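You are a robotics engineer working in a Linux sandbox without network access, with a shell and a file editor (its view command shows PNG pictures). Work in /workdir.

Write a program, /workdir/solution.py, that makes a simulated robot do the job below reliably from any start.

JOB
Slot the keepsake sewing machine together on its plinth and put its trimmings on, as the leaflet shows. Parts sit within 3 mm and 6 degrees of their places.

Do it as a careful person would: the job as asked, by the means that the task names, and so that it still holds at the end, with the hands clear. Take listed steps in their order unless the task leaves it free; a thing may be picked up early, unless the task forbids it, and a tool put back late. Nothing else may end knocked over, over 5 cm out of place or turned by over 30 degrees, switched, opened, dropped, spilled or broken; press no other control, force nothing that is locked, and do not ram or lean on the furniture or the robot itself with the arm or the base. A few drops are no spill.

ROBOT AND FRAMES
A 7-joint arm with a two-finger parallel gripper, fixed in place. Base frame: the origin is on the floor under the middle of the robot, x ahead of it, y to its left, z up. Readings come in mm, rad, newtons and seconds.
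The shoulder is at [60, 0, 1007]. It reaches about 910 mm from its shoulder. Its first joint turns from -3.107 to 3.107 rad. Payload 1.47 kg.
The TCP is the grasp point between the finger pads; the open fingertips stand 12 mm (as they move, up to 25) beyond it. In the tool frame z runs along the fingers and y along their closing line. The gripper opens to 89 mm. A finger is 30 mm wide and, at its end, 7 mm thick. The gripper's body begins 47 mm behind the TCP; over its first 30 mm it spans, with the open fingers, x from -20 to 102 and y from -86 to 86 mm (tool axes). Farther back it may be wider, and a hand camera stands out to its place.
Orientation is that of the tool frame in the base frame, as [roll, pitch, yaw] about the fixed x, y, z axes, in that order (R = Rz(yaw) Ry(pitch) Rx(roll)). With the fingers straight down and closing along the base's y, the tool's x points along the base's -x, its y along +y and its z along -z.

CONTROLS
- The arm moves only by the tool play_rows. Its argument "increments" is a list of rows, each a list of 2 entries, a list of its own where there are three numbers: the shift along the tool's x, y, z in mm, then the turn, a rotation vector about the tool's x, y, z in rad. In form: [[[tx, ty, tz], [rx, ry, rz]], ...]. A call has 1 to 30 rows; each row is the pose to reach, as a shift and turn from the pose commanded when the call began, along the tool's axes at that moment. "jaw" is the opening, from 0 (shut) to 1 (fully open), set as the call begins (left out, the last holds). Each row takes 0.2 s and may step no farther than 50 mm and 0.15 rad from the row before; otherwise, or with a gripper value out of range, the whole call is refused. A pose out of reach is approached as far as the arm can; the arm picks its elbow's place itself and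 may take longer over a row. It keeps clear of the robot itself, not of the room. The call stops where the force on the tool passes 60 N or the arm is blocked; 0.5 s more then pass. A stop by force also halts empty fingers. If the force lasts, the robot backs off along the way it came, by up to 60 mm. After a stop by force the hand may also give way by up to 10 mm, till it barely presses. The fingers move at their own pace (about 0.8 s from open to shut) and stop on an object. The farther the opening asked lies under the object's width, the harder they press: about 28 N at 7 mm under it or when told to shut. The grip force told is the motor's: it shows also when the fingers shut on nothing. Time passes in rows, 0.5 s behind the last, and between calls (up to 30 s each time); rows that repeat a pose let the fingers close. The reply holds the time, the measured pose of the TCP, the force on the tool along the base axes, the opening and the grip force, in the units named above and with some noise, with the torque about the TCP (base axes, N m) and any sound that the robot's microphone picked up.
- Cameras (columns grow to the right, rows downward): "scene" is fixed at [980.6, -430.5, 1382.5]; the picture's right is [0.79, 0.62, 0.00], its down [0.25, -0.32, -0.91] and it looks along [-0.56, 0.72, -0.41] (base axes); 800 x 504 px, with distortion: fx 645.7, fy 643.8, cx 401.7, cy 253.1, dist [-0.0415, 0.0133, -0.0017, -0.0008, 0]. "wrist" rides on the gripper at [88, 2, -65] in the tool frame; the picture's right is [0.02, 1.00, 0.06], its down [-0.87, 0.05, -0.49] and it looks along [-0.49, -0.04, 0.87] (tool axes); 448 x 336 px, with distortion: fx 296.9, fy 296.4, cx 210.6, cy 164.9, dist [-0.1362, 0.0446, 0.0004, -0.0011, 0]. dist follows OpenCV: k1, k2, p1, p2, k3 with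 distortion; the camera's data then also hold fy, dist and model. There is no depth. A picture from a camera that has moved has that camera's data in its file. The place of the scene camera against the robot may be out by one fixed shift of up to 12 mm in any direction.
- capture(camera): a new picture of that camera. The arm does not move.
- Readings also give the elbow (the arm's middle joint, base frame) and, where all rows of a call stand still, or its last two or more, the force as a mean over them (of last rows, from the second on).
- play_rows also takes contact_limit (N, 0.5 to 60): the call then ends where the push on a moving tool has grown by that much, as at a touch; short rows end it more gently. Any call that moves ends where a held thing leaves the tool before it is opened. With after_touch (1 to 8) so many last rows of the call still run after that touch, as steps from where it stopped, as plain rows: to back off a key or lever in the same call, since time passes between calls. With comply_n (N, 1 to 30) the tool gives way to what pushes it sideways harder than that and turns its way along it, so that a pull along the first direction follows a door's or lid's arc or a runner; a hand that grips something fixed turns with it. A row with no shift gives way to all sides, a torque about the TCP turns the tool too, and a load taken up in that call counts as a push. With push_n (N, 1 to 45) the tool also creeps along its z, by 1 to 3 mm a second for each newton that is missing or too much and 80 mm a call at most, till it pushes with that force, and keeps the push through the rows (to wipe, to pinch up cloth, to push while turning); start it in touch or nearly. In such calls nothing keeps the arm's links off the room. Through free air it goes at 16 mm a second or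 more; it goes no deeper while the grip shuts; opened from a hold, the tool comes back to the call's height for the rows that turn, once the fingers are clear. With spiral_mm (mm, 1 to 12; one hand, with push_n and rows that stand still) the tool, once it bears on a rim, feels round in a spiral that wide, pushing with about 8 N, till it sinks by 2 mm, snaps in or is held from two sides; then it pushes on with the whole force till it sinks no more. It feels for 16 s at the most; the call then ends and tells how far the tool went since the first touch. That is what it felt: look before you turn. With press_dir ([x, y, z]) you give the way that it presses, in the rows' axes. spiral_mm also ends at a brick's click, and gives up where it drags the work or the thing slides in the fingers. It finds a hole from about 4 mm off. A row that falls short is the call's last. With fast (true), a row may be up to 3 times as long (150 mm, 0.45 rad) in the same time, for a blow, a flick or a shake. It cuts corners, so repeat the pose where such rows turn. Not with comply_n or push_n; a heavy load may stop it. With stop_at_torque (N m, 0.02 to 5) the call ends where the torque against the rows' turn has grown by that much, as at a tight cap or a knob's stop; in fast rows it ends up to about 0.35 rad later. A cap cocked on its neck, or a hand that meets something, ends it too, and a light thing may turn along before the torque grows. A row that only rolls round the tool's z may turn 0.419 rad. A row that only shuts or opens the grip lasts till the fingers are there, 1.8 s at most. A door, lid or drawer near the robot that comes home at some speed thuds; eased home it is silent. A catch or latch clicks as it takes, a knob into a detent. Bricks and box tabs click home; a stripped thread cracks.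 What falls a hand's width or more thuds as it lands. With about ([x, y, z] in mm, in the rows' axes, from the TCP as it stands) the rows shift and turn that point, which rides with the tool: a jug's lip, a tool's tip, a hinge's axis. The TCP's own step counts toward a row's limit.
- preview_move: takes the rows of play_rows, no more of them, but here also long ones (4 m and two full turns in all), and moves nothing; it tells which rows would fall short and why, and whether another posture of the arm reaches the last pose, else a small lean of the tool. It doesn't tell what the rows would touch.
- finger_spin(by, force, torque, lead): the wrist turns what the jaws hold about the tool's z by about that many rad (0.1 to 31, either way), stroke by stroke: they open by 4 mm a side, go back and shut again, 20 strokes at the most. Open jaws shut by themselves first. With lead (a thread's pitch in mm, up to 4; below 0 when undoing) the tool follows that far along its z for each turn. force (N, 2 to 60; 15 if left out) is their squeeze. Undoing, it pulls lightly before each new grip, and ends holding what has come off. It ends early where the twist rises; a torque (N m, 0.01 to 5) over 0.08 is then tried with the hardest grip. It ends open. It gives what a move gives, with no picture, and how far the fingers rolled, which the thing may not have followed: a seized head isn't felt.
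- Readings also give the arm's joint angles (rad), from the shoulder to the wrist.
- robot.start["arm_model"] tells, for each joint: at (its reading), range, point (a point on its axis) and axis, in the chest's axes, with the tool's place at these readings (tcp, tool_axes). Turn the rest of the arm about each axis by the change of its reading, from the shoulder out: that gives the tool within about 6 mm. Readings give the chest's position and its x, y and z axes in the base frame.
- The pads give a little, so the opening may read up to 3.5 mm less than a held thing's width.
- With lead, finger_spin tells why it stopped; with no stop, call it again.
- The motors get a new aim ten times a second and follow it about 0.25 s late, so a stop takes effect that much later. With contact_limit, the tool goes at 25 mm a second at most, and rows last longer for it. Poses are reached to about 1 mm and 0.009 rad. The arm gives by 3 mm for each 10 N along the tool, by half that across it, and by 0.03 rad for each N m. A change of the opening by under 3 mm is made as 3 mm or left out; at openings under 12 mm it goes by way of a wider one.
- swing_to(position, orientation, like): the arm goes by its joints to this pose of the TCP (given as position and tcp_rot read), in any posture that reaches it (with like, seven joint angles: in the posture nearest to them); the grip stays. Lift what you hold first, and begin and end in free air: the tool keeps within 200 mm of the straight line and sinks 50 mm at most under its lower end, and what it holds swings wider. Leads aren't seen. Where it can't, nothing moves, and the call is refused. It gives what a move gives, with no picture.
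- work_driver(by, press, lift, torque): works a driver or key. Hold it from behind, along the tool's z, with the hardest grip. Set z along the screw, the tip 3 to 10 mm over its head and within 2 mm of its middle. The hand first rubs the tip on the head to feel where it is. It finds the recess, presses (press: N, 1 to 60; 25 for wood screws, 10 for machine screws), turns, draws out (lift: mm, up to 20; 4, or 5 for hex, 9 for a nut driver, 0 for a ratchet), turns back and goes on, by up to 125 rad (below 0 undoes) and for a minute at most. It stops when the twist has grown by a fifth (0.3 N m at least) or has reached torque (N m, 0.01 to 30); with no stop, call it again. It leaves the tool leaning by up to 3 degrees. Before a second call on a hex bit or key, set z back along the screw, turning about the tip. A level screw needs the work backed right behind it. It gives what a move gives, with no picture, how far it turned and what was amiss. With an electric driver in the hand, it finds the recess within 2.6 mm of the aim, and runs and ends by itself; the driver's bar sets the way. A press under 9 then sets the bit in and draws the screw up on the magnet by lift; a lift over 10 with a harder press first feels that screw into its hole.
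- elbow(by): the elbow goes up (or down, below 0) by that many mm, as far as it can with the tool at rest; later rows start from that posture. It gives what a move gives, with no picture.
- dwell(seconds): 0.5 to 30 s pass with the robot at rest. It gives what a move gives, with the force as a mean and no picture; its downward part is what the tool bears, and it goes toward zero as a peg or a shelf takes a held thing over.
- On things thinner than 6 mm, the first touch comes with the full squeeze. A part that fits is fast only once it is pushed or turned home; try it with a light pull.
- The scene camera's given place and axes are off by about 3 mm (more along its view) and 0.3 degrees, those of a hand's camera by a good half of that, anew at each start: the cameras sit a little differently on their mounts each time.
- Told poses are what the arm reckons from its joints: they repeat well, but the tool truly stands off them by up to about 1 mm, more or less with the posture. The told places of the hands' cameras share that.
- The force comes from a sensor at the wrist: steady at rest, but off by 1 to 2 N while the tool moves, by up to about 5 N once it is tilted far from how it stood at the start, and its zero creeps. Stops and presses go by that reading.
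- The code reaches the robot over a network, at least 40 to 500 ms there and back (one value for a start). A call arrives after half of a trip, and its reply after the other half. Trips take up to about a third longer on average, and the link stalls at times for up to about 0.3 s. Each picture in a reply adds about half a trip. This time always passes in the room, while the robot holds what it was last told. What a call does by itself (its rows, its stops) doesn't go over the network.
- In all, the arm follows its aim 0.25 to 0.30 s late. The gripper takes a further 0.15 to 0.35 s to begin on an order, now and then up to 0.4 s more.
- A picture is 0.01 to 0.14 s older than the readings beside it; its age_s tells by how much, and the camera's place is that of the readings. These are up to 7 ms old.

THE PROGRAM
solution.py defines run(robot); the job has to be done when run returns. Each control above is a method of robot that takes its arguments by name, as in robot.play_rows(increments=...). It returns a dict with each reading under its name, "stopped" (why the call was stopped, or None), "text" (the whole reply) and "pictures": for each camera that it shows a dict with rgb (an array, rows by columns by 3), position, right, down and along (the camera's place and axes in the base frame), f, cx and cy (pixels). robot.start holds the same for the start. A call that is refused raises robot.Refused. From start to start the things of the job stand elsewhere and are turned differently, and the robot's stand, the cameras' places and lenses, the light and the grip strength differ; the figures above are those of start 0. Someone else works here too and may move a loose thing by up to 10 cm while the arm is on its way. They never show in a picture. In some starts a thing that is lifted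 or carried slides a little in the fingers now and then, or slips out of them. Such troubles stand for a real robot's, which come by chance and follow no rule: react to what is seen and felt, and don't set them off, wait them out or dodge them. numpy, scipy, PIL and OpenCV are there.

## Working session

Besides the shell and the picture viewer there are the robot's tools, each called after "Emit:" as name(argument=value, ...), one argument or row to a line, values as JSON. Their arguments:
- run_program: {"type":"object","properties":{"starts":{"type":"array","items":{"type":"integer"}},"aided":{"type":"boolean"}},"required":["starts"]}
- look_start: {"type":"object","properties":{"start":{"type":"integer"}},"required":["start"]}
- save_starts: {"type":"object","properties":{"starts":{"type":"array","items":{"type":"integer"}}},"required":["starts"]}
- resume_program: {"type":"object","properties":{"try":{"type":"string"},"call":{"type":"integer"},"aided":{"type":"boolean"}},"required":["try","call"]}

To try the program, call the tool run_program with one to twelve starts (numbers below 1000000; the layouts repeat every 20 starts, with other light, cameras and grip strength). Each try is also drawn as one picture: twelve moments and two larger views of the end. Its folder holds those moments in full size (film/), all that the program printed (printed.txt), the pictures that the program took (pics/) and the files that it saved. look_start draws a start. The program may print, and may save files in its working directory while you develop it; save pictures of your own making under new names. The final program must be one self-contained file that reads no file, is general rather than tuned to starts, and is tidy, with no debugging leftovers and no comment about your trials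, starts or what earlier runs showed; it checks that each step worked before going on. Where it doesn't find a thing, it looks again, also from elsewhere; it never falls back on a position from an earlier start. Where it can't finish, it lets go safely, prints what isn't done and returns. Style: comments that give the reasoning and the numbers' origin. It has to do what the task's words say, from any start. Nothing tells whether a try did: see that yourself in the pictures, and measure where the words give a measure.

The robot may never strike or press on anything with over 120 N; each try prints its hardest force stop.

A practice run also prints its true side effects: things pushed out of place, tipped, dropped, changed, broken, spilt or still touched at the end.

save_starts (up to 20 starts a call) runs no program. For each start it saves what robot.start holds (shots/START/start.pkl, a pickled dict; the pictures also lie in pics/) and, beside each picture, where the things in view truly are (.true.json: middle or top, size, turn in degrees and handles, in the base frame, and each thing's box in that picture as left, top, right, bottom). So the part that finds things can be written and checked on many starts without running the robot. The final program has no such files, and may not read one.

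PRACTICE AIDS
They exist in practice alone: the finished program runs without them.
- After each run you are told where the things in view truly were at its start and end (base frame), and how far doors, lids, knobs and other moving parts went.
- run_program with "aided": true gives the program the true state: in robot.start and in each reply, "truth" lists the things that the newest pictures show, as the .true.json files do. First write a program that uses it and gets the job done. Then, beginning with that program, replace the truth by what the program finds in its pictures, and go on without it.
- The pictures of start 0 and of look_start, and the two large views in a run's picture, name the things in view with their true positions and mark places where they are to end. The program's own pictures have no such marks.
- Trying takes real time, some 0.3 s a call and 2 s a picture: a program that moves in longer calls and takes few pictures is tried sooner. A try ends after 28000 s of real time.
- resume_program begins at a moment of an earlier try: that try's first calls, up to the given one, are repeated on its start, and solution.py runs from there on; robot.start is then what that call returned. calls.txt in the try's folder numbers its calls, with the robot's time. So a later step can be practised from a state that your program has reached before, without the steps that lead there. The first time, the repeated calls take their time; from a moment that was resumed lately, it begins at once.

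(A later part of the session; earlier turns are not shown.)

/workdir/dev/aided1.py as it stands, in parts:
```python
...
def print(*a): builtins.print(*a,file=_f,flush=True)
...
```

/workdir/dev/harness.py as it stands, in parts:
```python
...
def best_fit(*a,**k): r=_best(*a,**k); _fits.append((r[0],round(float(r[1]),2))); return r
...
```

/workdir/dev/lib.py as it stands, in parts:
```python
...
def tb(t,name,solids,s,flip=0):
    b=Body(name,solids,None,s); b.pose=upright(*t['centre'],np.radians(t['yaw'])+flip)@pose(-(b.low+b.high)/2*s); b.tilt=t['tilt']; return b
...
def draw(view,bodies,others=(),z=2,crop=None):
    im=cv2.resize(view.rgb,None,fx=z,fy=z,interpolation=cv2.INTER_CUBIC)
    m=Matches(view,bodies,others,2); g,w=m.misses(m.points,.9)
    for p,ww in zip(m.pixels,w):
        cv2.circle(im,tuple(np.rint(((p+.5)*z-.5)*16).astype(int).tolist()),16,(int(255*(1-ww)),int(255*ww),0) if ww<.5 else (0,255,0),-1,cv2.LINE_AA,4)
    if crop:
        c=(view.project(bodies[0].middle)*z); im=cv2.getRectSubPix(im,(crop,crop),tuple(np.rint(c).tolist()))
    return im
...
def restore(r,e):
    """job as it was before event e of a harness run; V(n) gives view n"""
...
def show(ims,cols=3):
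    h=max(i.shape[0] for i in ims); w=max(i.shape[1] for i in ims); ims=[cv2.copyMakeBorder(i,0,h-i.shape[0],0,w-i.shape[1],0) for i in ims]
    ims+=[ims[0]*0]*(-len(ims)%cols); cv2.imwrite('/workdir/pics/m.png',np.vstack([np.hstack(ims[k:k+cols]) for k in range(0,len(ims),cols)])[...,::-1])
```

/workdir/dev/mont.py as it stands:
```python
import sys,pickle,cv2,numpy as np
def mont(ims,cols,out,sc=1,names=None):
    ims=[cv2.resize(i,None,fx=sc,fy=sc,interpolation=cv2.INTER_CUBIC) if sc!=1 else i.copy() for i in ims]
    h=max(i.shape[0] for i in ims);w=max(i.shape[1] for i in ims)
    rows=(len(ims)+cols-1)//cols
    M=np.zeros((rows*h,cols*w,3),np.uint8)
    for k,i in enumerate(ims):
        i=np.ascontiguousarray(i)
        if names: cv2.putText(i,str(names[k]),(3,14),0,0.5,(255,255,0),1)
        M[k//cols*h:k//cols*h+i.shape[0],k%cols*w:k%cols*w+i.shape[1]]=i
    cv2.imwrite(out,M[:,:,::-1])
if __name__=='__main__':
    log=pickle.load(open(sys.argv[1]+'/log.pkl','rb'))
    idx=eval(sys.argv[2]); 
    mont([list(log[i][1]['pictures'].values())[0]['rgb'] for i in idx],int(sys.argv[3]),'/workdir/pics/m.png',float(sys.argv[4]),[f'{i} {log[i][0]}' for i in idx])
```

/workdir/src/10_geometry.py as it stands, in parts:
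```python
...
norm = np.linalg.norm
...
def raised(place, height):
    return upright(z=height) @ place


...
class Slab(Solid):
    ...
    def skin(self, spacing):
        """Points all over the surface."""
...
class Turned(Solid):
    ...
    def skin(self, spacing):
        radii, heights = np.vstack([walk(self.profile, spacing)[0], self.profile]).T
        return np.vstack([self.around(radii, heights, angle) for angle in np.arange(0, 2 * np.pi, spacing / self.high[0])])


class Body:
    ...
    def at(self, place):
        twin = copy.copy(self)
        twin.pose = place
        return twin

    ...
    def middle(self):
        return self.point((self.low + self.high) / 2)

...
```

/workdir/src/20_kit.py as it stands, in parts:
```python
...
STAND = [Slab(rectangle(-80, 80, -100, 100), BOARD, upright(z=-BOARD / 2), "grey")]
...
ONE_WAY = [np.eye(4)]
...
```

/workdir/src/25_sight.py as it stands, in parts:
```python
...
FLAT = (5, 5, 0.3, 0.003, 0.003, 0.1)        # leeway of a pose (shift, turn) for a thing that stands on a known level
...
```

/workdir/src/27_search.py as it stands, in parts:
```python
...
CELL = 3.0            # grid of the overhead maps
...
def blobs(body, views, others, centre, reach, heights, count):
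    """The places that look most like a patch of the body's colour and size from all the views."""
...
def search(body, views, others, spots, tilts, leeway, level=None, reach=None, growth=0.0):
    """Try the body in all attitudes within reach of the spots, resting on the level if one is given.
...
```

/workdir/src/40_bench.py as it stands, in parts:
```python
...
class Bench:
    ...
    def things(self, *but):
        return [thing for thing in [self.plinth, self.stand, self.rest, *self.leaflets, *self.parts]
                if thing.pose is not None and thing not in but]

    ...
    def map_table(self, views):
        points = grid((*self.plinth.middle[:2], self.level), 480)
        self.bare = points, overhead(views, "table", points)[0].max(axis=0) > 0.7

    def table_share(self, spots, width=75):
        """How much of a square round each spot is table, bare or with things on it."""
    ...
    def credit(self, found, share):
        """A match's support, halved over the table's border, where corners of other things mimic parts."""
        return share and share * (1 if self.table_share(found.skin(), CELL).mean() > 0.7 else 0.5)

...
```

Emit:
run_program(
  starts=[106,108],
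  aided=true,
)

```text
start 106: the program ran to its end; ended at 5248 s after 1967 calls; force stops 0; side effects: none; picture: runs/025_start106/film.png
truly, at the start (base frame, mm): slotted plinth middle [487.0, 507.0, 761.0], turned -53.0 degrees; machine side middle [375.0, 675.0, 800.0], turned -31.0 degrees; machine side middle [350.0, 633.0, 800.0], turned -31.0 degrees; pink head plate middle [281.0, 615.0, 771.0], turned 149.0 degrees; hand wheel middle [353.0, 572.0, 774.0], turned 149.0 degrees; heart sign middle [291.0, 548.0, 772.0], turned 149.0 degrees; spool deck middle [431.0, 340.0, 758.0], turned 34.0 degrees; yellow miniature spool middle [538.0, 408.0, 758.0], turned 25.0 degrees; purple miniature spool middle [524.0, 304.0, 758.0], turned -47.0 degrees; pink pincushion middle [384.0, 396.0, 760.0], turned -38.0 degrees; silver thimble middle [596.0, 254.0, 757.0], turned -94.0 degrees; small cream petal ring middle [162.0, 687.0, 755.0], turned 20.0 degrees; large red petal ring middle [106.0, 751.0, 756.0], turned -26.0 degrees; grey parts stand middle [330.0, 613.0, 755.0], turned -31.0 degrees
truly, at the end (base frame, mm): slotted plinth middle [479.0, 505.0, 761.0], turned -55.0 degrees; machine side middle [375.0, 675.0, 800.0], turned -31.0 degrees; machine side middle [486.0, 501.0, 800.0], turned -55.0 degrees; pink head plate middle [468.0, 551.0, 838.0], turned -145.0 degrees; hand wheel middle [530.0, 461.0, 831.0], turned 35.0 degrees; heart sign middle [291.0, 548.0, 772.0], turned 149.0 degrees; spool deck middle [507.0, 498.0, 851.0], turned -55.0 degrees; yellow miniature spool middle [538.0, 408.0, 758.0], turned 25.0 degrees; purple miniature spool middle [524.0, 304.0, 758.0], turned -47.0 degrees; pink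 pincushion middle [384.0, 396.0, 760.0], turned -38.0 degrees; silver thimble middle [596.0, 254.0, 757.0], turned -94.0 degrees; small cream petal ring middle [162.0, 687.0, 755.0], turned 20.0 degrees; large red petal ring middle [106.0, 751.0, 756.0], turned -26.0 degrees; grey parts stand middle [330.0, 613.0, 755.0], turned -31.0 degrees
Looking again: the side is not where it was.
Looking again: the side is nowhere to be seen.
Looking again: the side is nowhere to be seen.
Looking again: the side is nowhere to be seen.
Looking again: the side is nowhere to be seen.
Looking again: the fingers cannot get at the hand wheel.
Looking again: the fingers cannot get at the hand wheel.
Looking again: the fingers cannot get at the hand wheel.
Looking again: the hand wheel does not sit right.
Looking again: the fingers cannot get at the hand wheel.
Looking again: the hand wheel is not where it was.
Looking again: the hand wheel does not sit right.
Looking again: the spool deck does not sit right.
Looking again: the spool deck does not sit right.
Looking again: the spool deck does not sit right.
Looking again: the spool deck does not sit right.
Looking again: the spool deck does not sit right.
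Looking again: the spool deck does not sit right.
Looking again: the spool deck does not sit right.
Looking again: the spool deck does not sit right.
Looking again: the spool deck does not sit right.
Looking again: the spool deck does not sit right.
Looking again: the spool deck does not sit right.
Stopped: the spool deck could not be put in its place.  Not done: spool deck, yellow spool, purple spool, thimble, pincushion, heart sign.

start 108: the program ran to its end; ended at 1495 s after 662 calls; force stops 0; side effects: none; picture: runs/025_start108/film.png
truly, at the start (base frame, mm): slotted plinth middle [552.0, 349.0, 749.0], turned -53.0 degrees; machine side middle [484.0, 532.0, 789.0], turned -65.0 degrees; machine side middle [440.0, 511.0, 789.0], turned -65.0 degrees; pink head plate middle [371.0, 535.0, 760.0], turned 115.0 degrees; hand wheel middle [407.0, 458.0, 763.0], turned 115.0 degrees; heart sign middle [343.0, 473.0, 761.0], turned 115.0 degrees; spool deck middle [704.0, 150.0, 746.0], turned 159.0 degrees; yellow miniature spool middle [648.0, 105.0, 746.0], turned -46.0 degrees; purple miniature spool middle [842.0, 262.0, 746.0], turned 131.0 degrees; pink pincushion middle [509.0, 186.0, 749.0], turned 8.0 degrees; silver thimble middle [409.0, 309.0, 746.0], turned 2.0 degrees; keepsake leaflet middle [708.0, 458.0, 878.0], turned -53.0 degrees; grey parts stand middle [412.0, 506.0, 743.0], turned -65.0 degrees; grey rest middle [745.0, 221.0, 743.0], turned -45.0 degrees; small cream petal ring middle [250.0, 576.0, 744.0], turned 18.0 degrees
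truly, at the end (base frame, mm): slotted plinth middle [552.0, 349.0, 749.0], turned -53.0 degrees; machine side middle [558.0, 345.0, 789.0], turned -53.0 degrees; machine side middle [576.0, 359.0, 789.0], turned -53.0 degrees; pink head plate middle [535.0, 393.0, 829.0], turned -143.0 degrees; hand wheel middle [602.0, 305.0, 822.0], turned 37.0 degrees; heart sign middle [343.0, 473.0, 761.0], turned 115.0 degrees; spool deck middle [576.0, 340.0, 843.0], turned 127.0 degrees; yellow miniature spool middle [567.0, 353.0, 846.0], turned -1.0 degrees; purple miniature spool middle [842.0, 262.0, 746.0], turned 131.0 degrees; pink pincushion middle [509.0, 186.0, 749.0], turned 8.0 degrees; silver thimble middle [409.0, 309.0, 746.0], turned 2.0 degrees; keepsake leaflet middle [708.0, 458.0, 878.0], turned -53.0 degrees; grey parts stand middle [412.0, 506.0, 743.0], turned -65.0 degrees; grey rest middle [745.0, 221.0, 743.0], turned -45.0 degrees; small cream petal ring middle [250.0, 576.0, 744.0], turned 18.0 degrees
Looking again: the purple spool is nowhere to be seen.
Looking again: the purple spool is nowhere to be seen.
Looking again: the purple spool is nowhere to be seen.
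Looking again: the purple spool is nowhere to be seen.
Looking again: the purple spool is nowhere to be seen.
Looking again: the purple spool is nowhere to be seen.
Looking again: the purple spool is nowhere to be seen.
Looking again: the purple spool is nowhere to be seen.
Looking again: the purple spool is nowhere to be seen.
Looking again: the purple spool is nowhere to be seen.
Looking again: the purple spool is nowhere to be seen.
Looking again: the purple spool is nowhere to be seen.
Stopped: the purple spool could not be put in its place.  Not done: purple spool, thimble, pincushion, heart sign.
```

```bash
cd /workdir && head -75 runs/025_start106/dbg.txt | cut -c1-220; echo; head -16 runs/025_start108/dbg.txt | cut -c1-220; grep -A14 "== purple" runs/025_start108/dbg.txt | cut -c1-200
```

```text
     ! elbow ['out of reach, approached as far as the arm can: row 1'] None z=926
     ! elbow ['out of reach, approached as far as the arm can: row 1'] None z=928
  [e0 p12] survey level 745.8 scale 0.968 [0.66, 0.63, 0.8, 0.38, 0.51, 0.57, 0.5, 0.56, 0.48, 0.43] err[-0.2  0.4 -1.4] t0/0 
      plinth err[-1.   0.2 -1.6] t0/0 
      parts stand err[-26.9  -6.7  -1.4] t0/0 
      rest err[-0.6  0.4 -1.6] t90/90 
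      side NONE 
      side NONE 
      head plate NONE 
      hand wheel NONE 
      spool deck err[ 0.2  0.4 -1.5] t0/0 
      yellow spool err[-0.1  0.3 -1.5] t0/0 
      purple spool err[-0.5 -0.3 -1.5] t0/0 
      thimble err[ 0.  -0.2 -1. ] t0/0 
      pincushion err[-0.4 -0.3 -0.9] t0/0 
      heart sign NONE (65s)
== side t=53 real=65 [ 0.5  0.7 -0.3  1.   0.2  1.4  2.3]
  [e2 p18] track_machine True 0.77 [-0.1 -0.1  0.3  0. ] err[-1.1  0.2 -1.3] t0/0
  [e3 p18] track parts stand True 0.34 err[-27.   -6.8  -1.1] t0/0
  [e4 p18] track spool deck True 0.54 err[ 0.1  0.3 -0.8] t0/0
  [e5 p18] track yellow spool True 0.56 err[-0.3  0.2 -1.2] t0/0
  [e6 p18] track purple spool True 0.44 err[-1.  -0.1 -1.5] t0/0
  [e7 p18] track thimble True 0.42 err[ 0.2 -0.1 -1. ] t0/0
  [e8 p18] track pincushion True 0.53 err[-0.9 -0.4 -0.1] t0/0
  [e9 p18] track rest True 0.39 err[-2.3 -0.2  0.2] t77/90
  [e1 p18] take_stock lost: side side head plate hand wheel heart sign (21s)
  [e11 p21] identify side [506. 523. 762.] 0.39 [0.1, 0.11, 0.19, 0.06] err[-0.4 -0.1 -1.1] t0/0 (102s)
  [e10 p21] hunt side err[-0.4 -0.1 -1.1] t0/0 (115s)
  [e12 p21] transfer side -> plinth cost 1.9 w4 open14 lean 0.31 room 4.0
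  [e14 p23] track side True 0.46 err[-0.3 -0.1 -1.1] t0/0
  [e13 p23] pick gap 4.0 (22s)
  [e15 p25] check_hold  [0.43, 0.43] [-0.2 -0.1 -0.  -0.4] err[-0.6 -0.1 -0.8] t0/0
  [e16 p25] track_machine True 0.82 [ 0.1  0.2 -0.2 -0. ] err[-1.   0.4 -1.5] t0/0
  [e17 p27] check_hold  [0.4, 0.4] [ 0.2 -0.2  0.2  0.2] err[ 0.2  0.2 -1.2] t0/0
  [e18 p27] track_machine True 0.81 [ 0.2  0.  -0.1  0. ] err[-0.8  0.4 -1.6] t0/0
     press 0.1 (0.2, [1, 0, 0])
  [e20 p29] track_machine True 0.76 [-0.2 -0.  -0.1  0.1] err[-1.  -0.6 -1.6] t0/0
  [e19 p29] sits True 0.41 [ 0.1  0.2  0.4  0.2 -0.4  0. ] err[ 0.1 -0.6 -1.4] t0/0
== side t=212 real=252 [ 0.6  0.9  0.4  1.1  0.   1.2 -1.4]
  [e22 p35] track_machine True 0.51 [-0.5  0.1  0.2 -0.1] err[-1.4 -0.5 -1.4] t0/0
  [e23 p35] track parts stand True 0.42 err[-27.4  -6.9  -1.3] t0/0
  [e24 p35] track spool deck True 0.53 err[-0.1  0.5 -0.8] t0/0
  [e25 p35] track yellow spool True 0.55 err[-0.5  0.2 -1.2] t0/0
  [e26 p35] track purple spool True 0.46 err[-1.  -0.  -1.5] t0/0
  [e27 p35] track thimble True 0.41 err[ 0.  -0.2 -1. ] t0/0
  [e28 p35] track pincushion True 0.54 err[-0.9 -0.1  0. ] t0/0
  [e29 p35] track rest True 0.43 err[-3.5  0.1 -1. ] t76/90
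  [e21 p35] take_stock lost: side head plate hand wheel heart sign (21s)
  [e31 p38] identify side [488. 509. 762.] 0.24 [0.22, 0.19, 0.26, 0.23] err[-31.4  39.3  -4. ] t0/0 (102s)
  [e32 p41] identify side [396. 666. 811.] 0.05 [0.16, 0.37, 0.17, 0.16] err[-16.5 -11.8  -1.4] t0/0 (129s)
  [e33 p44] identify side [324. 708. 811.] 0.06 [0.37, 0.15, 0.22, 0.36] err[-20.2 -11.3  -1.2] t0/0 (131s)
  [e34 p47] identify side [234. 801. 751.] 0.13 [0.21, 0.11, 0.46, 0.2] err[-31.1  19.6  -2.4] t2/0 (86s)
  [e35 p50] identify side [207. 870. 823.] 0.11 [0.1, 0.05, 0.15, 0.08] err[-14.1  35.6  -6.7] t4/0 (127s)
  [e30 p50] hunt side err[-31.4  39.3  -6.3] t0/0 (680s)
  [e36 p50] transfer side -> plinth cost 2.1 w4 open14 lean 0.00 room 4.0
  [e38 p52] track side False 0.08 err[-31.4  39.3  -6.3] t0/0
  SETBACK the side is not where it was
  [e40 p58] track_machine True 0.52 [ 0.1 -0.1  0.1 -0. ] err[-1.4 -0.6 -1.3] t0/0
  [e41 p58] track parts stand True 0.41 err[-27.4  -7.1  -1.5] t0/0
  [e42 p58] track spool deck True 0.52 err[ 0.   0.3 -0.8] t0/0
  [e43 p58] track yellow spool True 0.55 err[-0.4  0.1 -1.1] t0/0
  [e44 p58] track purple spool True 0.45 err[-0.9 -0.1 -1.5] t0/0
  [e45 p58] track thimble True 0.41 err[-0.1 -0.2 -1. ] t0/0
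  [e46 p58] track pincushion True 0.53 err[-0.8 -0.3  0. ] t0/0
  [e47 p58] track rest True 0.41 err[-3.2 -0.6 -0.6] t75/90
  [e39 p58] take_stock lost: side head plate hand wheel heart sign (22s)
  [e49 p61] identify side [479. 557. 762.] 0.19 [0.37, 0.24, 0.35, 0.23] err[ 1.8 -5.1  5.9] t13/0 (113s)
  [e50 p64] identify side [396. 666. 811.] 0.08 [0.37, 0.37, 0.18, 0.37] err[-0.2 39.2 -4.8] t6/0 (120s)
  [e51 p67] identify side [288. 474. 751.] 0.07 [0.09, 0.11, 0.04, 0.08] err[-151.6 -127.3   -3.5] t1/0 (108s)
     ! elbow ['out of reach, approached as far as the arm can: row 1'] None z=930
  [e52 p70] identify side [330. 744. 751.] 0.16 [0.43, 0.12, 0.19, 0.17] err[10.3 -2.2 -3.9] t3/0 (128s)
  [e53 p73] identify side [234. 804. 751.] 0.15 [0.22, 0.13, 0.43, 0.17] err[-31.2  18.1  -2.1] t4/0 (81s)
  [e54 p76] identify side [207. 870. 823.] 0.11 [0.1, 0.05, 0.18, 0.08] err[-54.5  31.    1.3] t5/0 (123s)
  SETBACK the side is nowhere to be seen
  [e56 p82] track_machine True 0.51 [0.  0.2 0.1 0. ] err[-1.3 -0.4 -1.2] t0/0

     ! elbow ['out of reach, approached as far as the arm can: row 1'] None z=1035
  [e0 p12] survey level 734.5 scale 0.979 [0.67, 0.67, 0.84, 0.58, 0.47, 0.48, 0.42, 0.45, 0.59, 0.56, 0.58, 0.56, 0.51, 0.4] err[ 0.   0.2 -0.6] t0/0 
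      plinth err[-0.7 -0.3 -0.8] t0/0 
      parts stand err[-0.1 -0.5 -0.7] t0/0 
      rest err[-0.8  0.  -1.2] t90/90 
      side err[-0.6  0.2 -1.1] t0/0 
      side err[-0.2  0.2 -1.1] t0/0 
      head plate err[ 0.  -0.8 -1.1] t0/0 
      hand wheel err[ 0.1  0.1 -1.4] t0/0 
      spool deck err[-0.4  0.3 -0.7] t0/0 
      yellow spool err[-0.7  0.1 -0.7] t0/0 
      purple spool NONE 
      thimble err[ 0.6 -0.4 -1.2] t0/0 
      pincushion err[-0.4 -0.3 -1.1] t0/0 
      heart sign err[-0.3  0.  -1.5] t0/0 (74s)
== side t=61 real=74 [ 0.6  0.6 -0.3  1.4 -0.3  0.7  0.8]
== purple spool t=355 real=315 [ 0.4  0.6  0.3  1.5 -0.2  1.1 -0.7]
     ! elbow ['out of reach, approached as far as the arm can: row 1'] None z=976
  [e56 p66] track_machine True 0.49 [ 0.2 -0.   0.3  0. ] err[-0.4 -0.1 -0.3] t0/0
  [e57 p66] track parts stand True 0.68 err[-0.6 -0.7 -0.5] t0/0
  [e58 p66] track thimble True 0.38 err[ 0.3 -0.3 -1.3] t0/0
  [e59 p66] track pincushion True 0.49 err[-0.6 -0.1 -0.6] t0/0
  [e60 p66] track heart sign True 0.6 err[-0.9 -0.3 -1.3] t0/0
  [e61 p66] track rest True 0.54 err[-1.   0.4 -1.2] t90/90
  [e55 p66] take_stock lost: purple spool (22s)
  [e63 p69] identify purple spool [584. 329. 750.] 0.13 [0.13, 0.09, 0.07, 0.08] err[-333.1  100.4   13.6] t90/0 (11s)
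  [e64 p72] identify purple spool [201. 709. 775.] 0.11 [0.02, 0.15, 0.11, 0.12] err[-578.5  453.3    1.6] t92/0 (12s)
     ! elbow ['out of reach, approached as far as the arm can: row 1'] None z=866
  [e65 p75] identify purple spool [222. 760. 751.] 0.15 [0.02, 0.15, 0.12, 0.09] err[-566.4  447.1    4.1] t138/0 (13s)
  SETBACK the purple spool is nowhere to be seen
  [e67 p81] track_machine True 0.48 [ 0.   0.2 -0.  -0.1] err[-0.4  0.1 -0.3] t0/0
```

```bash
cd /workdir && cat src/25_sight.py src/27_search.py; cat dev/lib.py dev/surv5.py
```

```text
# ---------------------------------------------------------------------- sight

# Tints as (log R/G, log B/G), less that of the leaflet's paper: this takes out shadows and colour cast.
# Colours that are not listed (dark, black, walnut) are told by being darker than their surroundings.
TINTS = {"paper": (0, 0), "grey": (-0.03, 0.05), "silver": (-0.015, 0.01), "cream": (0.05, -0.11), "wood": (0.18, -0.3),
         "beech": (0.16, -0.27), "gold": (0.2, -0.6), "yellow": (0.19, -1.25), "teal": (-0.58, 0.06),
         "red": (0.85, 0), "pink": (0.49, 0.15), "plush": (0.59, 0.24), "purple": (0.28, 0.55)}
PAPER = (0.135, -0.145)       # the paper's usual tint against the blue table, till it is measured
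FLAT = (5, 5, 0.3, 0.003, 0.003, 0.1)        # leeway of a pose (shift, turn) for a thing that stands on a known level
UNSURE = (8, 8, 8, 0.003, 0.003, 0.1)       # the same on a level yet to be found
FREE = (8, 8, 8, 0.25, 0.25, 0.25)
FIXED = (0, 0, 0, 0, 0, 0)


def camera_pose(picture):
    axes = np.array([picture["right"], picture["down"], picture["along"]]).T
    return pose(picture["position"], Rotation.from_matrix(axes).as_rotvec())


def tint_of(picture):
    logs = np.log(cv2.GaussianBlur(picture["rgb"].astype(np.float32), (0, 0), 0.7) + 6)
    return logs[..., ::2] - logs[..., 1:2], logs.mean(axis=2)


def compressed(tint):
    """Strong tints vary far more than pale ones; on this scale they vary by 0.2 (grey) to 0.5 (red)."""
    tint = np.asarray(tint, np.float32)
    return unit(tint) * np.arcsinh(norm(tint, axis=-1, keepdims=True) / 0.1)


def sample(image, pixels):
    pixels = pixels.astype(np.float32)
    return cv2.remap(image, pixels[..., 0], pixels[..., 1], cv2.INTER_LINEAR, borderMode=cv2.BORDER_REPLICATE)


class Camera:
    """What is learnt about a camera: the tints of table and paper in it, and the error of its told pose."""

    def __init__(self, picture, on_hand):
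        self.fix, self.on_hand, self.paper = np.eye(4), on_hand, PAPER
        tint, brightness = tint_of(picture)
        tint = tint[brightness > np.log(70)]
        counts, *bins = np.histogram2d(*tint.T, bins=100, range=[(-0.5, 0.5)] * 2)
        counts = ndimage.gaussian_filter(counts, 1)
        peaks = np.argwhere((counts == ndimage.maximum_filter(counts, 5)) & (counts > 0.001 * len(tint)))
        bluest = max(bins[0][peaks] + 0.005, key=lambda peak: peak[1] - peak[0])
        self.table_tint = np.median(tint[norm(tint - bluest, axis=1) < 0.03], axis=0)


class View:
    """One picture, with the hand as it stood then."""

    def __init__(self, camera, picture, hand):
        self.camera, self.told, self.hand = camera, camera_pose(picture), hand
        self.focal, self.centre = np.array([picture["f"], picture["fy"]]), np.array([picture["cx"], picture["cy"]])
        self.lens = picture["dist"]
        tint, self.brightness = tint_of(picture)
        self.tint = tint - camera.table_tint
        self.size = np.array(self.brightness.shape[::-1])
        # Edges are located in channels that are linear in RGB, where blur does not shift them.
        red, green, blue = cv2.split(cv2.GaussianBlur(picture["rgb"].astype(np.float32), (0, 0), 0.6))
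        self.channels = cv2.merge([(red + green + blue) / 3, 1.5 * (red - green), 1.5 * (blue - green)])

    @property
    def pose(self):
        return self.told @ self.camera.fix

    @property
    def eye(self):
        return self.pose[:3, 3]

    def pixel_size(self, point):
        return norm(point - self.eye) / self.focal[0]

    def project(self, points):
        local = apply(inv(self.pose), points)
        x, y = np.moveaxis(np.clip(local[..., :2] / np.maximum(local[..., 2:], 1), -1.4, 1.4), -1, 0)
        k1, k2, p1, p2, k3 = self.lens
        r2 = x * x + y * y
        gain = 1 + r2 * (k1 + r2 * (k2 + r2 * k3))
        return self.centre + self.focal * np.stack([x * gain + 2 * p1 * x * y + p2 * (r2 + 2 * x * x),
                                                    y * gain + 2 * p2 * x * y + p1 * (r2 + 2 * y * y)], axis=-1)

    def frames(self, pixels):
        return np.all((pixels > 3) & (pixels < self.size - 4), axis=-1)

    def sees(self, points, things):
        seen = self.frames(self.project(points))
        for thing, margin in {self.hand: 1.0, **dict.fromkeys(things, -0.3)}.items():
            seen[seen] = ~thing.hides(points[seen], self.eye, margin)
        return seen

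    def likeness(self, colour):
        """How well each pixel fits a colour, from 0 to 1."""
        return self.likeness_against(self.camera.paper, colour)

    @lru_cache(maxsize=96)
    def likeness_against(self, paper, colour):
        if colour not in TINTS and colour != "table":
            return 1 - np.exp(self.brightness - cv2.dilate(self.brightness, np.ones((13, 13))))
        tint = compressed(np.add(TINTS[colour], paper) if colour in TINTS else (0, 0))
        miss = np.sum((compressed(self.tint) - tint) ** 2, axis=2) / max(0.75, 0.6 * norm(tint) - 0.4) ** 2
        return 1 / (1 + miss) ** 2

    def edges(self, bodies, spacing):
        """Points on the bodies' edges, about `spacing` pixels apart, with directions and colours."""
        runs = []
        for body in bodies:
            step = 2 ** (round(2 * np.log2(spacing * self.pixel_size(body.middle))) / 2)
            runs += [(apply(place, points), along @ place[:3, :3].T, np.tile([left, right or ""], (len(points), 1)))
                     for solid, place in body.placed()
                     for points, along, left, right in solid.edges(apply(inv(place), self.eye), step) if left]
        return [np.vstack(column) for column in zip(*runs)]

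    def leftward(self, points, along):
        return unit(self.project(points + 0.1 * along) - self.project(points))[..., ::-1] * (1, -1)

    def agreement(self, left, right, colours):
        """How well the picture shows each edge's two colours at pixels (edges x tries x 2) on its two sides."""
        own, other = np.ones((2, 2, *left.shape[:2]), np.float32)
        for side, (here, there) in enumerate([(left, right), (right, left)]):
            for colour in set(colours[:, side]) - {""}:
                rows = colours[:, side] == colour
                own[side, rows], other[side, rows] = (sample(self.likeness(colour), at[rows]) for at in (here, there))
        return np.clip((own - other).sum(axis=0) + 0.4 * own[0] * own[1], 0, 1)


class Matches:
    """The visible model edges in a view, each with the picture's edges that lie across it."""

    def __init__(self, view, bodies, others, reach):
        points, along, colours = view.edges(bodies, 3)
        seen = view.sees(points, [*bodies, *others])
        self.view, self.points = view, points[seen]
        self.pixels, self.normals = view.project(self.points), view.leftward(self.points, along[seen])
        self.offsets = self.weights = np.zeros((0, 1))
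        if not seen.any():
            return
        steps = np.arange(-reach - 1.5, reach + 1.6, 0.5)
        normals = self.normals[:, None]
        lines = self.pixels[:, None] + steps[:, None] * normals
        strips = [sample(view.channels, lines + k * normals[..., ::-1] * (1, -1)) for k in (-1, 0, 1)]
        profile = np.mean(strips, axis=0)
        across = norm(profile[:, 4:] + profile[:, 3:-1] - profile[:, 1:-3] - profile[:, :-4], axis=2) / 3
        aslant = norm(strips[2] - strips[0], axis=2)[:, 3:-3] / 2
        before, peak, after = across[:, :-2], across[:, 1:-1], across[:, 2:]
        self.offsets = steps[3:-3] + np.clip(0.25 * (after - before) / np.maximum(2 * peak - before - after, 1e-6), -0.25, 0.25)
        faint = 1.5 + 0.012 * profile[:, 3:-3, 0]         # slope of grain and of soft shadows, in grey levels a pixel
        strength = (peak >= before) * (peak > after) * peak ** 2 / (peak ** 2 + 3 * aslant ** 2 + faint ** 2)
        fitting = view.agreement(lines[:, 3:-3] + 1.8 * normals, lines[:, 3:-3] - 1.8 * normals, colours[seen])
        self.weights = strength * np.sqrt(fitting)

    def misses(self, points, blur):
        """For the points as they now lie: how far off the likeliest edge is, in pixels, and how sure that is."""
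        gaps = self.offsets - np.sum((self.view.project(points) - self.pixels) * self.normals, axis=1)[:, None]
        weights = self.weights * np.exp(-0.5 * (gaps / blur) ** 2)
        best = np.arange(len(gaps)), weights.argmax(axis=1)
        return gaps[best], weights[best]


def refine(bodies, views, others, leeway, growth=0.0, cameras=None, reach=5, axes=np.eye(3)):
    """Move the bodies as one till their edges meet the pictures' edges (robust Gauss-Newton).

    `leeway` (along `axes`), `growth` and the leeways in `cameras` are the expected errors of the
    bodies' pose, of their scale and of the cameras' poses.  `reach` is the first search width in pixels.
    """
    cameras = cameras or {}
    spread = np.concatenate([leeway, [growth], *cameras.values()])
    total = np.zeros(len(spread))
    for blur in (reach / 2, reach / 3, 1.2, 0.8):
        matches = [Matches(view, bodies, others, 2 * blur + 1) for view in views]
        in_model = [apply(inv(bodies[0].pose), m.points) / bodies[0].scale for m in matches]
        # The fingers tie the hand's camera to the hand, also along the tool, which turning the hand cannot.
        fingers = [Matches(view, [view.hand], [], 2 * blur + 1) for view in views if view.camera in cameras and view.camera.on_hand]
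        for _ in range(4):
            pivot = bodies[0].middle
            normal, pull = np.eye(len(spread)), -total
            for match, model_points in itertools.zip_longest(matches + fingers, in_model):
                view, points = match.view, match.points if match in fingers else bodies[0].point(model_points)
                misses, weights = match.misses(points, blur)
                nudged = view.project(points + 0.01 * np.eye(3)[:, None]) - view.project(points)
                slope = np.sum(nudged * match.normals, axis=2).T / 0.01
                columns = [slope @ axes, np.cross(points - pivot, slope) @ axes,
                           np.sum(slope * (points - bodies[0].pose[:3, 3]), axis=1, keepdims=True)]
                for camera in cameras:
                    frame = -view.pose[:3, :3] * (camera is view.camera)
                    columns += [slope @ frame, np.cross(points - view.eye, slope) @ frame]
                jacobian = np.hstack(columns) * spread
                jacobian[:, :7] *= match in matches
                weighted = jacobian.T * weights / blur ** 2
                normal, pull = normal + weighted @ jacobian, pull + weighted @ misses
            step = np.linalg.solve(normal, pull)
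            total, step = total + step, step * spread
            motion = pose(axes @ step[:3]) @ about(pivot, axes @ step[3:6])
            for body in bodies:
                body.pose, body.scale = motion @ body.pose, body.scale * (1 + step[6])
            for camera, change in zip(cameras, step[7:].reshape(-1, 6)):
                camera.fix = camera.fix @ pose(change[:3], change[3:])


def support(bodies, views, others):
    """The share of the bodies' visible edges that the pictures bear out; 0 if hardly any are visible."""
    matches = [Matches(view, bodies, others, 2) for view in views]
    weights = np.concatenate([match.misses(match.points, 0.9)[1] for match in matches])
    return weights.sum() / (len(weights) + 10)

# ------------------------------------------------------------- finding things

CELL = 3.0            # grid of the overhead maps


def grid(centre, reach):
    steps = np.arange(-reach, reach, CELL)
    return np.stack(np.meshgrid(steps, steps, 0.0), axis=-1)[:, :, 0] + centre


def overhead(views, colour, points):
    """For each view: the colour's likeness at the points, and which of them are in the picture."""
    pixels = [view.project(points) for view in views]
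    framed = np.array([view.frames(at) for view, at in zip(views, pixels)])
    return framed * [sample(view.likeness(colour), at) for view, at in zip(views, pixels)], framed


def blobs(body, views, others, centre, reach, heights, count):
    """The places that look most like a patch of the body's colour and size from all the views."""
    points = np.array([grid((*centre[:2], height), reach) for height in heights])
    width = 0.3 * body.radius / CELL
    response = []
    for layer in points:
        likeness, framed = overhead(views, body.colour, layer)
        mean = likeness.sum(axis=0) / (framed.sum(axis=0) + 0.5)
        response.append(cv2.GaussianBlur(mean, (0, 0), width) - cv2.GaussianBlur(mean, (0, 0), 2.5 * width))
    response = np.array(response)
    peaks = (response == ndimage.maximum_filter(response, (5, 9, 9))) & (response > 0.1 * response.max())
    spots = points[peaks][np.argsort(-response[peaks])]
    return spots[np.any([view.sees(spots, others) for view in views], axis=0)][:count]


def attitudes(body, tilts, step):
    """Each of the tilts at headings that move the body's rim by `step` mm from one to the next."""
    headings = np.linspace(0, 2 * np.pi, int(2 * np.pi * body.radius / step), endpoint=False)
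    return [upright(yaw=yaw) @ tilt for tilt in tilts for yaw in headings[:1 if body.round and abs(tilt[2, 2]) > 0.999 else None]]


def best_shift(body, views, shifts, step):
    """The body at that one of the shifts where its outline agrees best with the colours, and how well."""
    total, count = np.zeros(len(shifts)), 0
    for view in views:
        middle, size = view.project(body.middle), view.pixel_size(body.middle)
        if view.frames(middle):
            points, along, colours = view.edges([body], 1.5 * step / size)
            at = view.project(points)[:, None] + view.project(body.middle + shifts) - middle
            aside = view.leftward(points, along)[:, None] * max(1.5, 0.6 * step / size)
            total, count = total + view.agreement(at + aside, at - aside, colours).sum(axis=0), count + len(points)
    return total.max() / (count + 20), body.at(pose(shifts[total.argmax()]) @ body.pose)


def possible(body, others):
    """Things do not stand inside one another; a plate in the stand is a quarter within its outline."""
    return body.overlap(others) < 0.4


def best_fit(guesses, views, others, leeway, **options):
    """Refine each guess; returns the one that is borne out best, and its support."""
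    for guess in guesses:
        refine([guess], views, others, leeway, **options)
    fits = [(guess, support([guess], views, others) * possible(guess, others)) for guess in guesses]
    return max(fits, key=lambda fit: fit[1], default=(None, 0))


def search(body, views, others, spots, tilts, leeway, level=None, reach=None, growth=0.0):
    """Try the body in all attitudes within reach of the spots, resting on the level if one is given.

    A coarse pass picks the promising poses, a fine pass tries their neighbours, and the best are refined.
    """
    def best_of(guesses, step, count, keep):
        across = np.arange(-count, count + 1)
        shifts = step * np.array(list(itertools.product(across, across, across[abs(across) < 2] if level is None else [0])))
        if level is not None:
            guesses = [guess.at(raised(guess.pose, level - guess.lowest)) for guess in guesses]
        rated = sorted((best_shift(guess, views, shifts, step) for guess in guesses), key=lambda guess: -guess[0])
        return list(itertools.islice((guess for _, guess in rated if possible(guess, others)), keep))

    fine = np.clip(0.08 * body.radius, 2, 5)
    turned = [body.at(attitude) for attitude in attitudes(body, tilts, 3 * fine)]
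    rough = best_of([twin.at(pose(spot - twin.middle) @ twin.pose) for twin in turned for spot in spots],
                    2 * fine, round((reach or 0.55 * body.radius) / (2 * fine)), 30 + len(tilts) // 2)
    nudges = 1.2 * fine / body.radius * np.array([(0, 0, 0), UP, -UP] + [*np.eye(3)[:2], *-np.eye(3)[:2]] * (level is None))
    near = [guess.at(about(guess.middle, nudge) @ guess.pose) for guess in rough for nudge in nudges]
    return best_fit(best_of(near, fine, 2, 10 + len(tilts) // 8), views, others, leeway, growth=growth)


def find_leaflet(views, level, near, bearing):
    """The leaflet, as the longest straight border of the table behind the plinth."""
    points = grid((*near[:2], level), 480)
    table = overhead(views, "table", points)[0].max(axis=0).astype(np.float32)
    middle = len(table) // 2
    lines = []
    for yaw in bearing - np.pi / 2 + np.arange(-0.7, 0.7, 0.01):
        turned = cv2.warpAffine(table, cv2.getRotationMatrix2D((middle, middle), np.degrees(yaw), 1), table.shape) > 0.5
        behind = ndimage.maximum_filter1d(turned, 21, axis=0, origin=-10)
        border = (turned[:-2] & ~behind[2:])[middle:middle + 100, middle - 80:middle + 80]
        lines.append((border.sum(axis=1).max(), yaw, middle + 1 + border.sum(axis=1).argmax(), turned))
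    length, yaw, row, turned = max(lines, key=lambda line: line[0])
    if length * CELL < 120:
        return None
    # It ends where the table shows again just behind its foot.
    stretches = ndimage.label(~turned[row + 3])[0]
    left, right = (np.flatnonzero(stretches == np.bincount(stretches, turned[row - 2])[1:].argmax() + 1)[[0, -1]] - middle) * CELL
    place = upright(*near[:2], level, yaw) @ upright((left + right) / 2, (row - middle) * CELL)
    # Its shadows blur those ends, so the sheet's own edges have the last word.
    guesses = [Body("leaflet", LEAFLET, place @ upright(shift), scale) for shift in np.arange(-36, 37, 12) for scale in (0.94, 1, 1.06)]
    return best_fit(guesses, views, [], FLAT, growth=0.04, reach=10)[0]


def paper_tint(leaflet, views):
    """The tint of the brighter half of what is pale on the leaflet's face."""
    face = leaflet.point(apply(SHEET.place, SHEET.skin(8)))
    pale = [[*PAPER, 0]]
    for view in views:
        seen = sample(np.dstack([view.tint, view.brightness]), view.project(face)[None])[0, view.sees(face, [])]
        pale += seen[norm(seen[:, :2], axis=1) < 0.3].tolist()
    pale.sort(key=lambda pixel: pixel[2])
    return tuple(np.median(pale[len(pale) // 2:], axis=0)[:2])
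"""exec the src files into one namespace for offline work"""
import pickle,glob,sys,time,json,os
sys.path.insert(0,'/workdir/dev')
from mont import mont
for _p in sorted(glob.glob('/workdir/src/*.py')): exec(compile(open(_p).read(),_p,'exec'))
np.set_printoptions(precision=2,suppress=True,linewidth=170)
RUNS=sorted(glob.glob('/workdir/runs/009_*'))+['/workdir/runs/008_start%d'%i for i in (20,24,29)]
def load(r): return pickle.load(open(r+'/log.pkl','rb'))
MODELS={'plinth':PLINTH,'machine side':SIDE,'head plate':HEAD_PLATE,'hand wheel':WHEEL,'heart sign':SIGN,'spool deck':DECK,'yellow mini':KINDS['yellow spool'].solids,'purple mini':KINDS['purple spool'].solids,'pincushion':PINCUSHION,'thimble':THIMBLE,'parts stand':STAND,'grey rest':REST}
def tb(t,name,solids,s,flip=0):
    b=Body(name,solids,None,s); b.pose=upright(*t['centre'],np.radians(t['yaw'])+flip)@pose(-(b.low+b.high)/2*s); b.tilt=t['tilt']; return b
def tscale(rep):
    g=lambda n:[t for t in rep['truth'] if n in t['name']]
    return (g('plinth')[0]['size'][0]+g('plinth')[0]['size'][1]+g('machine side')[0]['size'][0]+g('machine side')[0]['size'][2])/(270+138+99)
def tbodies(rep,s): return [tb(t,k,m,s) for t in rep['truth'] for k,m in MODELS.items() if k in t['name']]
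class FakeRobot:
    def __init__(s,start): s.start=start
def mkviews(log):
    arm=Arm(FakeRobot(log[0][1])); D=dict(log)
    cams={'wrist':Camera(D['over1']['pictures']['wrist'],True),'scene':Camera(log[0][1]['pictures']['scene'],False)}
    cache={}
    def V(n):
        if n not in cache:
            rep=D[n]; arm.state=rep; k=list(rep['pictures'])[0]
            v=View(cams[k],rep['pictures'][k],arm.hand(round(arm.gap)).at(arm.pose)); v.rgb=rep['pictures'][k]['rgb']; v.rep=rep; v.name=n; cache[n]=v
        return cache[n]
    return arm,cams,V
def draw(view,bodies,others=(),z=2,crop=None):
    im=cv2.resize(view.rgb,None,fx=z,fy=z,interpolation=cv2.INTER_CUBIC)
    m=Matches(view,bodies,others,2); g,w=m.misses(m.points,.9)
    for p,ww in zip(m.pixels,w):
        cv2.circle(im,tuple(np.rint(((p+.5)*z-.5)*16).astype(int).tolist()),16,(int(255*(1-ww)),int(255*ww),0) if ww<.5 else (0,255,0),-1,cv2.LINE_AA,4)
    if crop:
        c=(view.project(bodies[0].middle)*z); im=cv2.getRectSubPix(im,(crop,crop),tuple(np.rint(c).tolist()))
    return im
def rel(a,b): d=inv(a)@b; return np.r_[d[:3,3],np.degrees(turn_of(d))]
KEY={'plinth':'wood','machine side':'teal','head plate':'pink','hand wheel':'gold','heart sign':'red','spool deck':'cream','yellow mini':'yellow','purple mini':'purple','pincushion':'plush','thimble':'silver','parts stand':'grey','grey rest':'grey'}
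def restore(r,e):
    """job as it was before event e of a harness run; V(n) gives view n"""
    r='/workdir/runs/'+r; log=load(r); ev=pickle.load(open(r+'/events.pkl','rb'))[e]
    job=Job(FakeRobot(log[0][1])); b=job.bench; b.level=ev['level']; job.held=ev['held']
    for t,p in zip([b.plinth,b.stand,b.rest]+b.parts,ev['poses']): t.pose=p; t.scale=ev['scale']
    for n,f in ev['fix'].items(): b.cameras[n].fix=f
    b.leaflets=[Body('leaflet',LEAFLET,*l) for l in ev.get('leaflets',[])]; b.rest.scale=ev.get('rest',.93)
    for c in b.cameras.values(): c.paper=ev.get('paper',PAPER)
    if ev.get('bare'): g=grid((0,0,0),480); b.bare=g-g[0,0]+ev['bare'][0],np.unpackbits(ev['bare'][1]).reshape(320,320)>0
    if 'leaflet' in ev and (T:=[t for _,r in log for t in r.get('truth',[]) if 'leaflet' in t['name']]):
        T=T[0]; b.leaflets=[Body('leaflet',LEAFLET,upright(*T['centre'][:2],ev['level'],np.radians(T['yaw']))@upright(0,-T['size'][1]/2),T['size'][0]/420)]
    b.machine+=[b.parts[i] for i in ev['built']]; b.arm.state=ev['state']
    def V(n):
        rep=log[n][1]; old=b.arm.state; b.arm.state=rep; k=list(rep['pictures'])[0]
        v=b.view(k,rep['pictures'][k]); v.rgb=rep['pictures'][k]['rgb']; v.rep=rep; b.arm.state=old; return v
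    return job,b,V,ev,log
def show(ims,cols=3):
    h=max(i.shape[0] for i in ims); w=max(i.shape[1] for i in ims); ims=[cv2.copyMakeBorder(i,0,h-i.shape[0],0,w-i.shape[1],0) for i in ims]
    ims+=[ims[0]*0]*(-len(ims)%cols); cv2.imwrite('/workdir/pics/m.png',np.vstack([np.hstack(ims[k:k+cols]) for k in range(0,len(ims),cols)])[...,::-1])
import lib
from lib import *
K={'side':'machine side','yellow spool':'yellow mini','purple spool':'purple mini'}
_sm=Bench.standing_matches
def sm(s,t,v):
    for f in _sm(s,t,v): fits.setdefault(t.name[:4],[]).append(round(float(f[1]),2)); yield f
Bench.standing_matches=sm
for r in sys.argv[1:]:
    log=load('/workdir/runs/'+r); b=Bench(FakeRobot(log[0][1])); it=iter(log[1:]); t=time.time(); fits={}
    def look(name='wrist'):
        n,rep=next(it); b.arm.state=rep; return b.view(name,rep['pictures'][name])
    b.look=look; b.arm.go=lambda *a:None; b.arm.lift_elbow=lambda *a:None
    b.survey(); T=[t for _,rep in log[:12] for t in rep['truth']]
    print(r,'%.0fs'%(time.time()-t),{k:fits[k] for k in ('spoo','yell','purp','thim','pinc','rest')})
    print('  ',[None if x.pose is None else round(float(min(norm(t['centre']-x.middle) for t in T if K.get(x.name,x.name) in t['name'])),1) for x in [b.plinth,b.stand,b.rest]+b.parts],flush=True)
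```

```bash
cd /workdir/dev && cat > s106.py <<'E'
from lib import *
r=sys.argv[1]
job,b,V,ev,log=restore(r,1)
views=[V(i) for i in range(1,12)]
show([draw(v,[b.stand],[],1) for v in views],4)
E
python s106.py 025_start106
```

```text
(no output)
```

View /workdir/pics/m.png

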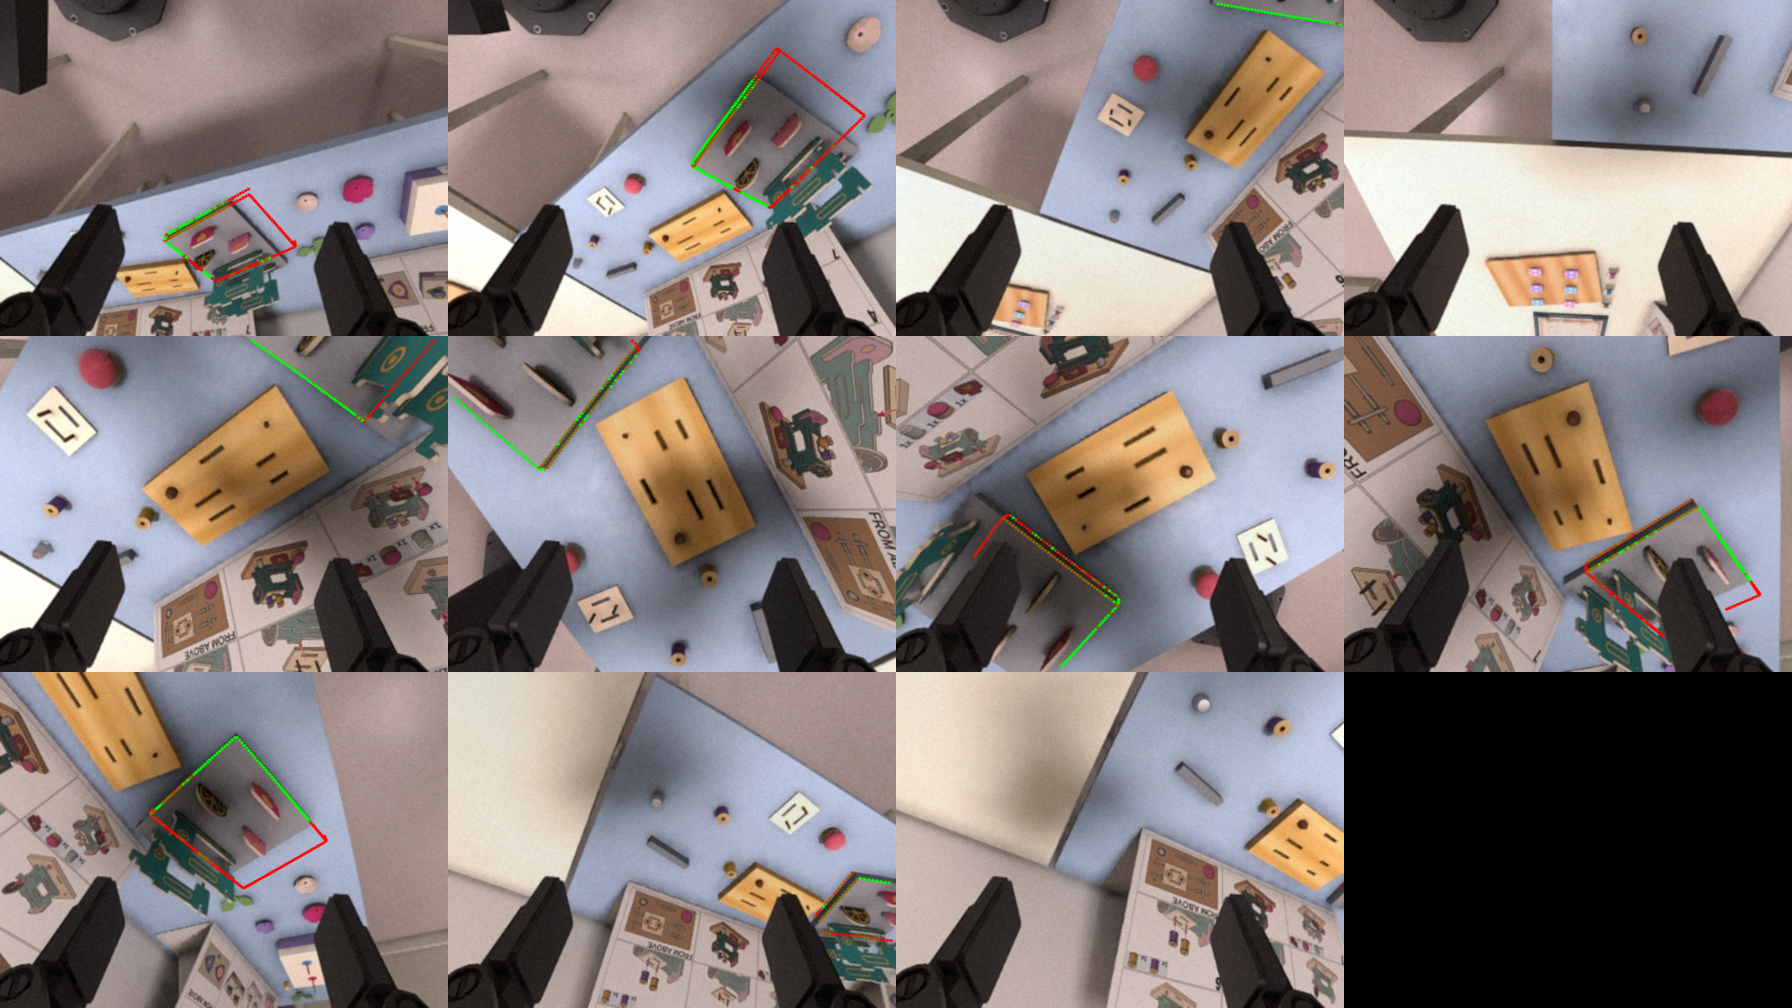

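```bash
cd /workdir/dev && cat > s106b.py <<'E'
from lib import *
r=sys.argv[1]
job,b,V,ev,log=restore(r,1)
views=[V(i) for i in range(1,12)]
T={t['name']:t for _,rep in log[:12] for t in rep['truth']}
t=T['grey parts stand']; print(t)
for p in [b.stand,b.rest]+b.parts: p.pose=None
others=b.things()
spots = blobs(b.stand, views, others, b.plinth.middle, 500, [b.level + 60], 6); print(spots, norm((spots-t['centre'])[:,:2],axis=1))
true=tb(t,'s',STAND,b.plinth.scale); true.pose=raised(true.pose,-1.5)
print(best_fit([true],views,others,FLAT)[1])
for reach in 85,120:
  t0=time.time(); f,s=search(b.stand, views, others, spots[:2], ONE_WAY, FLAT, b.level, reach); print(reach,s,f.middle-t['centre'],time.time()-t0)
E
python s106b.py 025_start106
cat > s108.py <<'E'
from lib import *
r=sys.argv[1]
job,b,V,ev,log=restore(r,1)
views=[V(i) for i in range(1,12)]
T={t['name']:t for _,rep in log[:12] for t in rep['truth']}
t=T['purple miniature spool']; p=b.parts[6]
b.map_table(views); others=b.things()
spots = blobs(p, views, others, b.plinth.middle, 450, [b.level + 15], 60)
print(np.c_[spots, norm((spots-t['centre'])[:,:2],axis=1), b.table_share(spots)][:20])
true=p.at(tb(t,'s',p.solids,b.plinth.scale).pose)
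f,s=best_fit([true],views,others,FLAT); print(s,b.credit(f,s),b.table_share(f.skin(),CELL).mean(), b.table_share(f.middle[None]))
show([draw(v,[f],[],1) for v in views]+[np.dstack([b.bare[1][::-1]*255]*3).astype(np.uint8)],4)
E
python s108.py 025_start108
```

```text
{'name': 'grey parts stand', 'centre': [330.0, 613.0, 755.0], 'size': [155.0, 194.0, 16.0], 'yaw': -31.0, 'tilt': 0, 'foot_top_z': [747.0, 763.0]}
[[366.97 676.22 805.83]] [73.24]
0.4994174961233009
85 0.38065746316517035 [-26.88  -6.7   -1.1 ] 2.4794485569000244
120 0.49935040182986634 [-0.33 -0.03 -1.1 ] 2.5495128631591797
[[278.26 705.69 749.48 717.4    1.  ]
 [221.26 765.69 749.48 799.38   0.62]
 [170.26 708.69 749.48 806.7    0.7 ]
 [137.26 723.69 749.48 842.5    0.55]]
0.3743295825997741 0.3743295825997741 1.0 [0.87]
```

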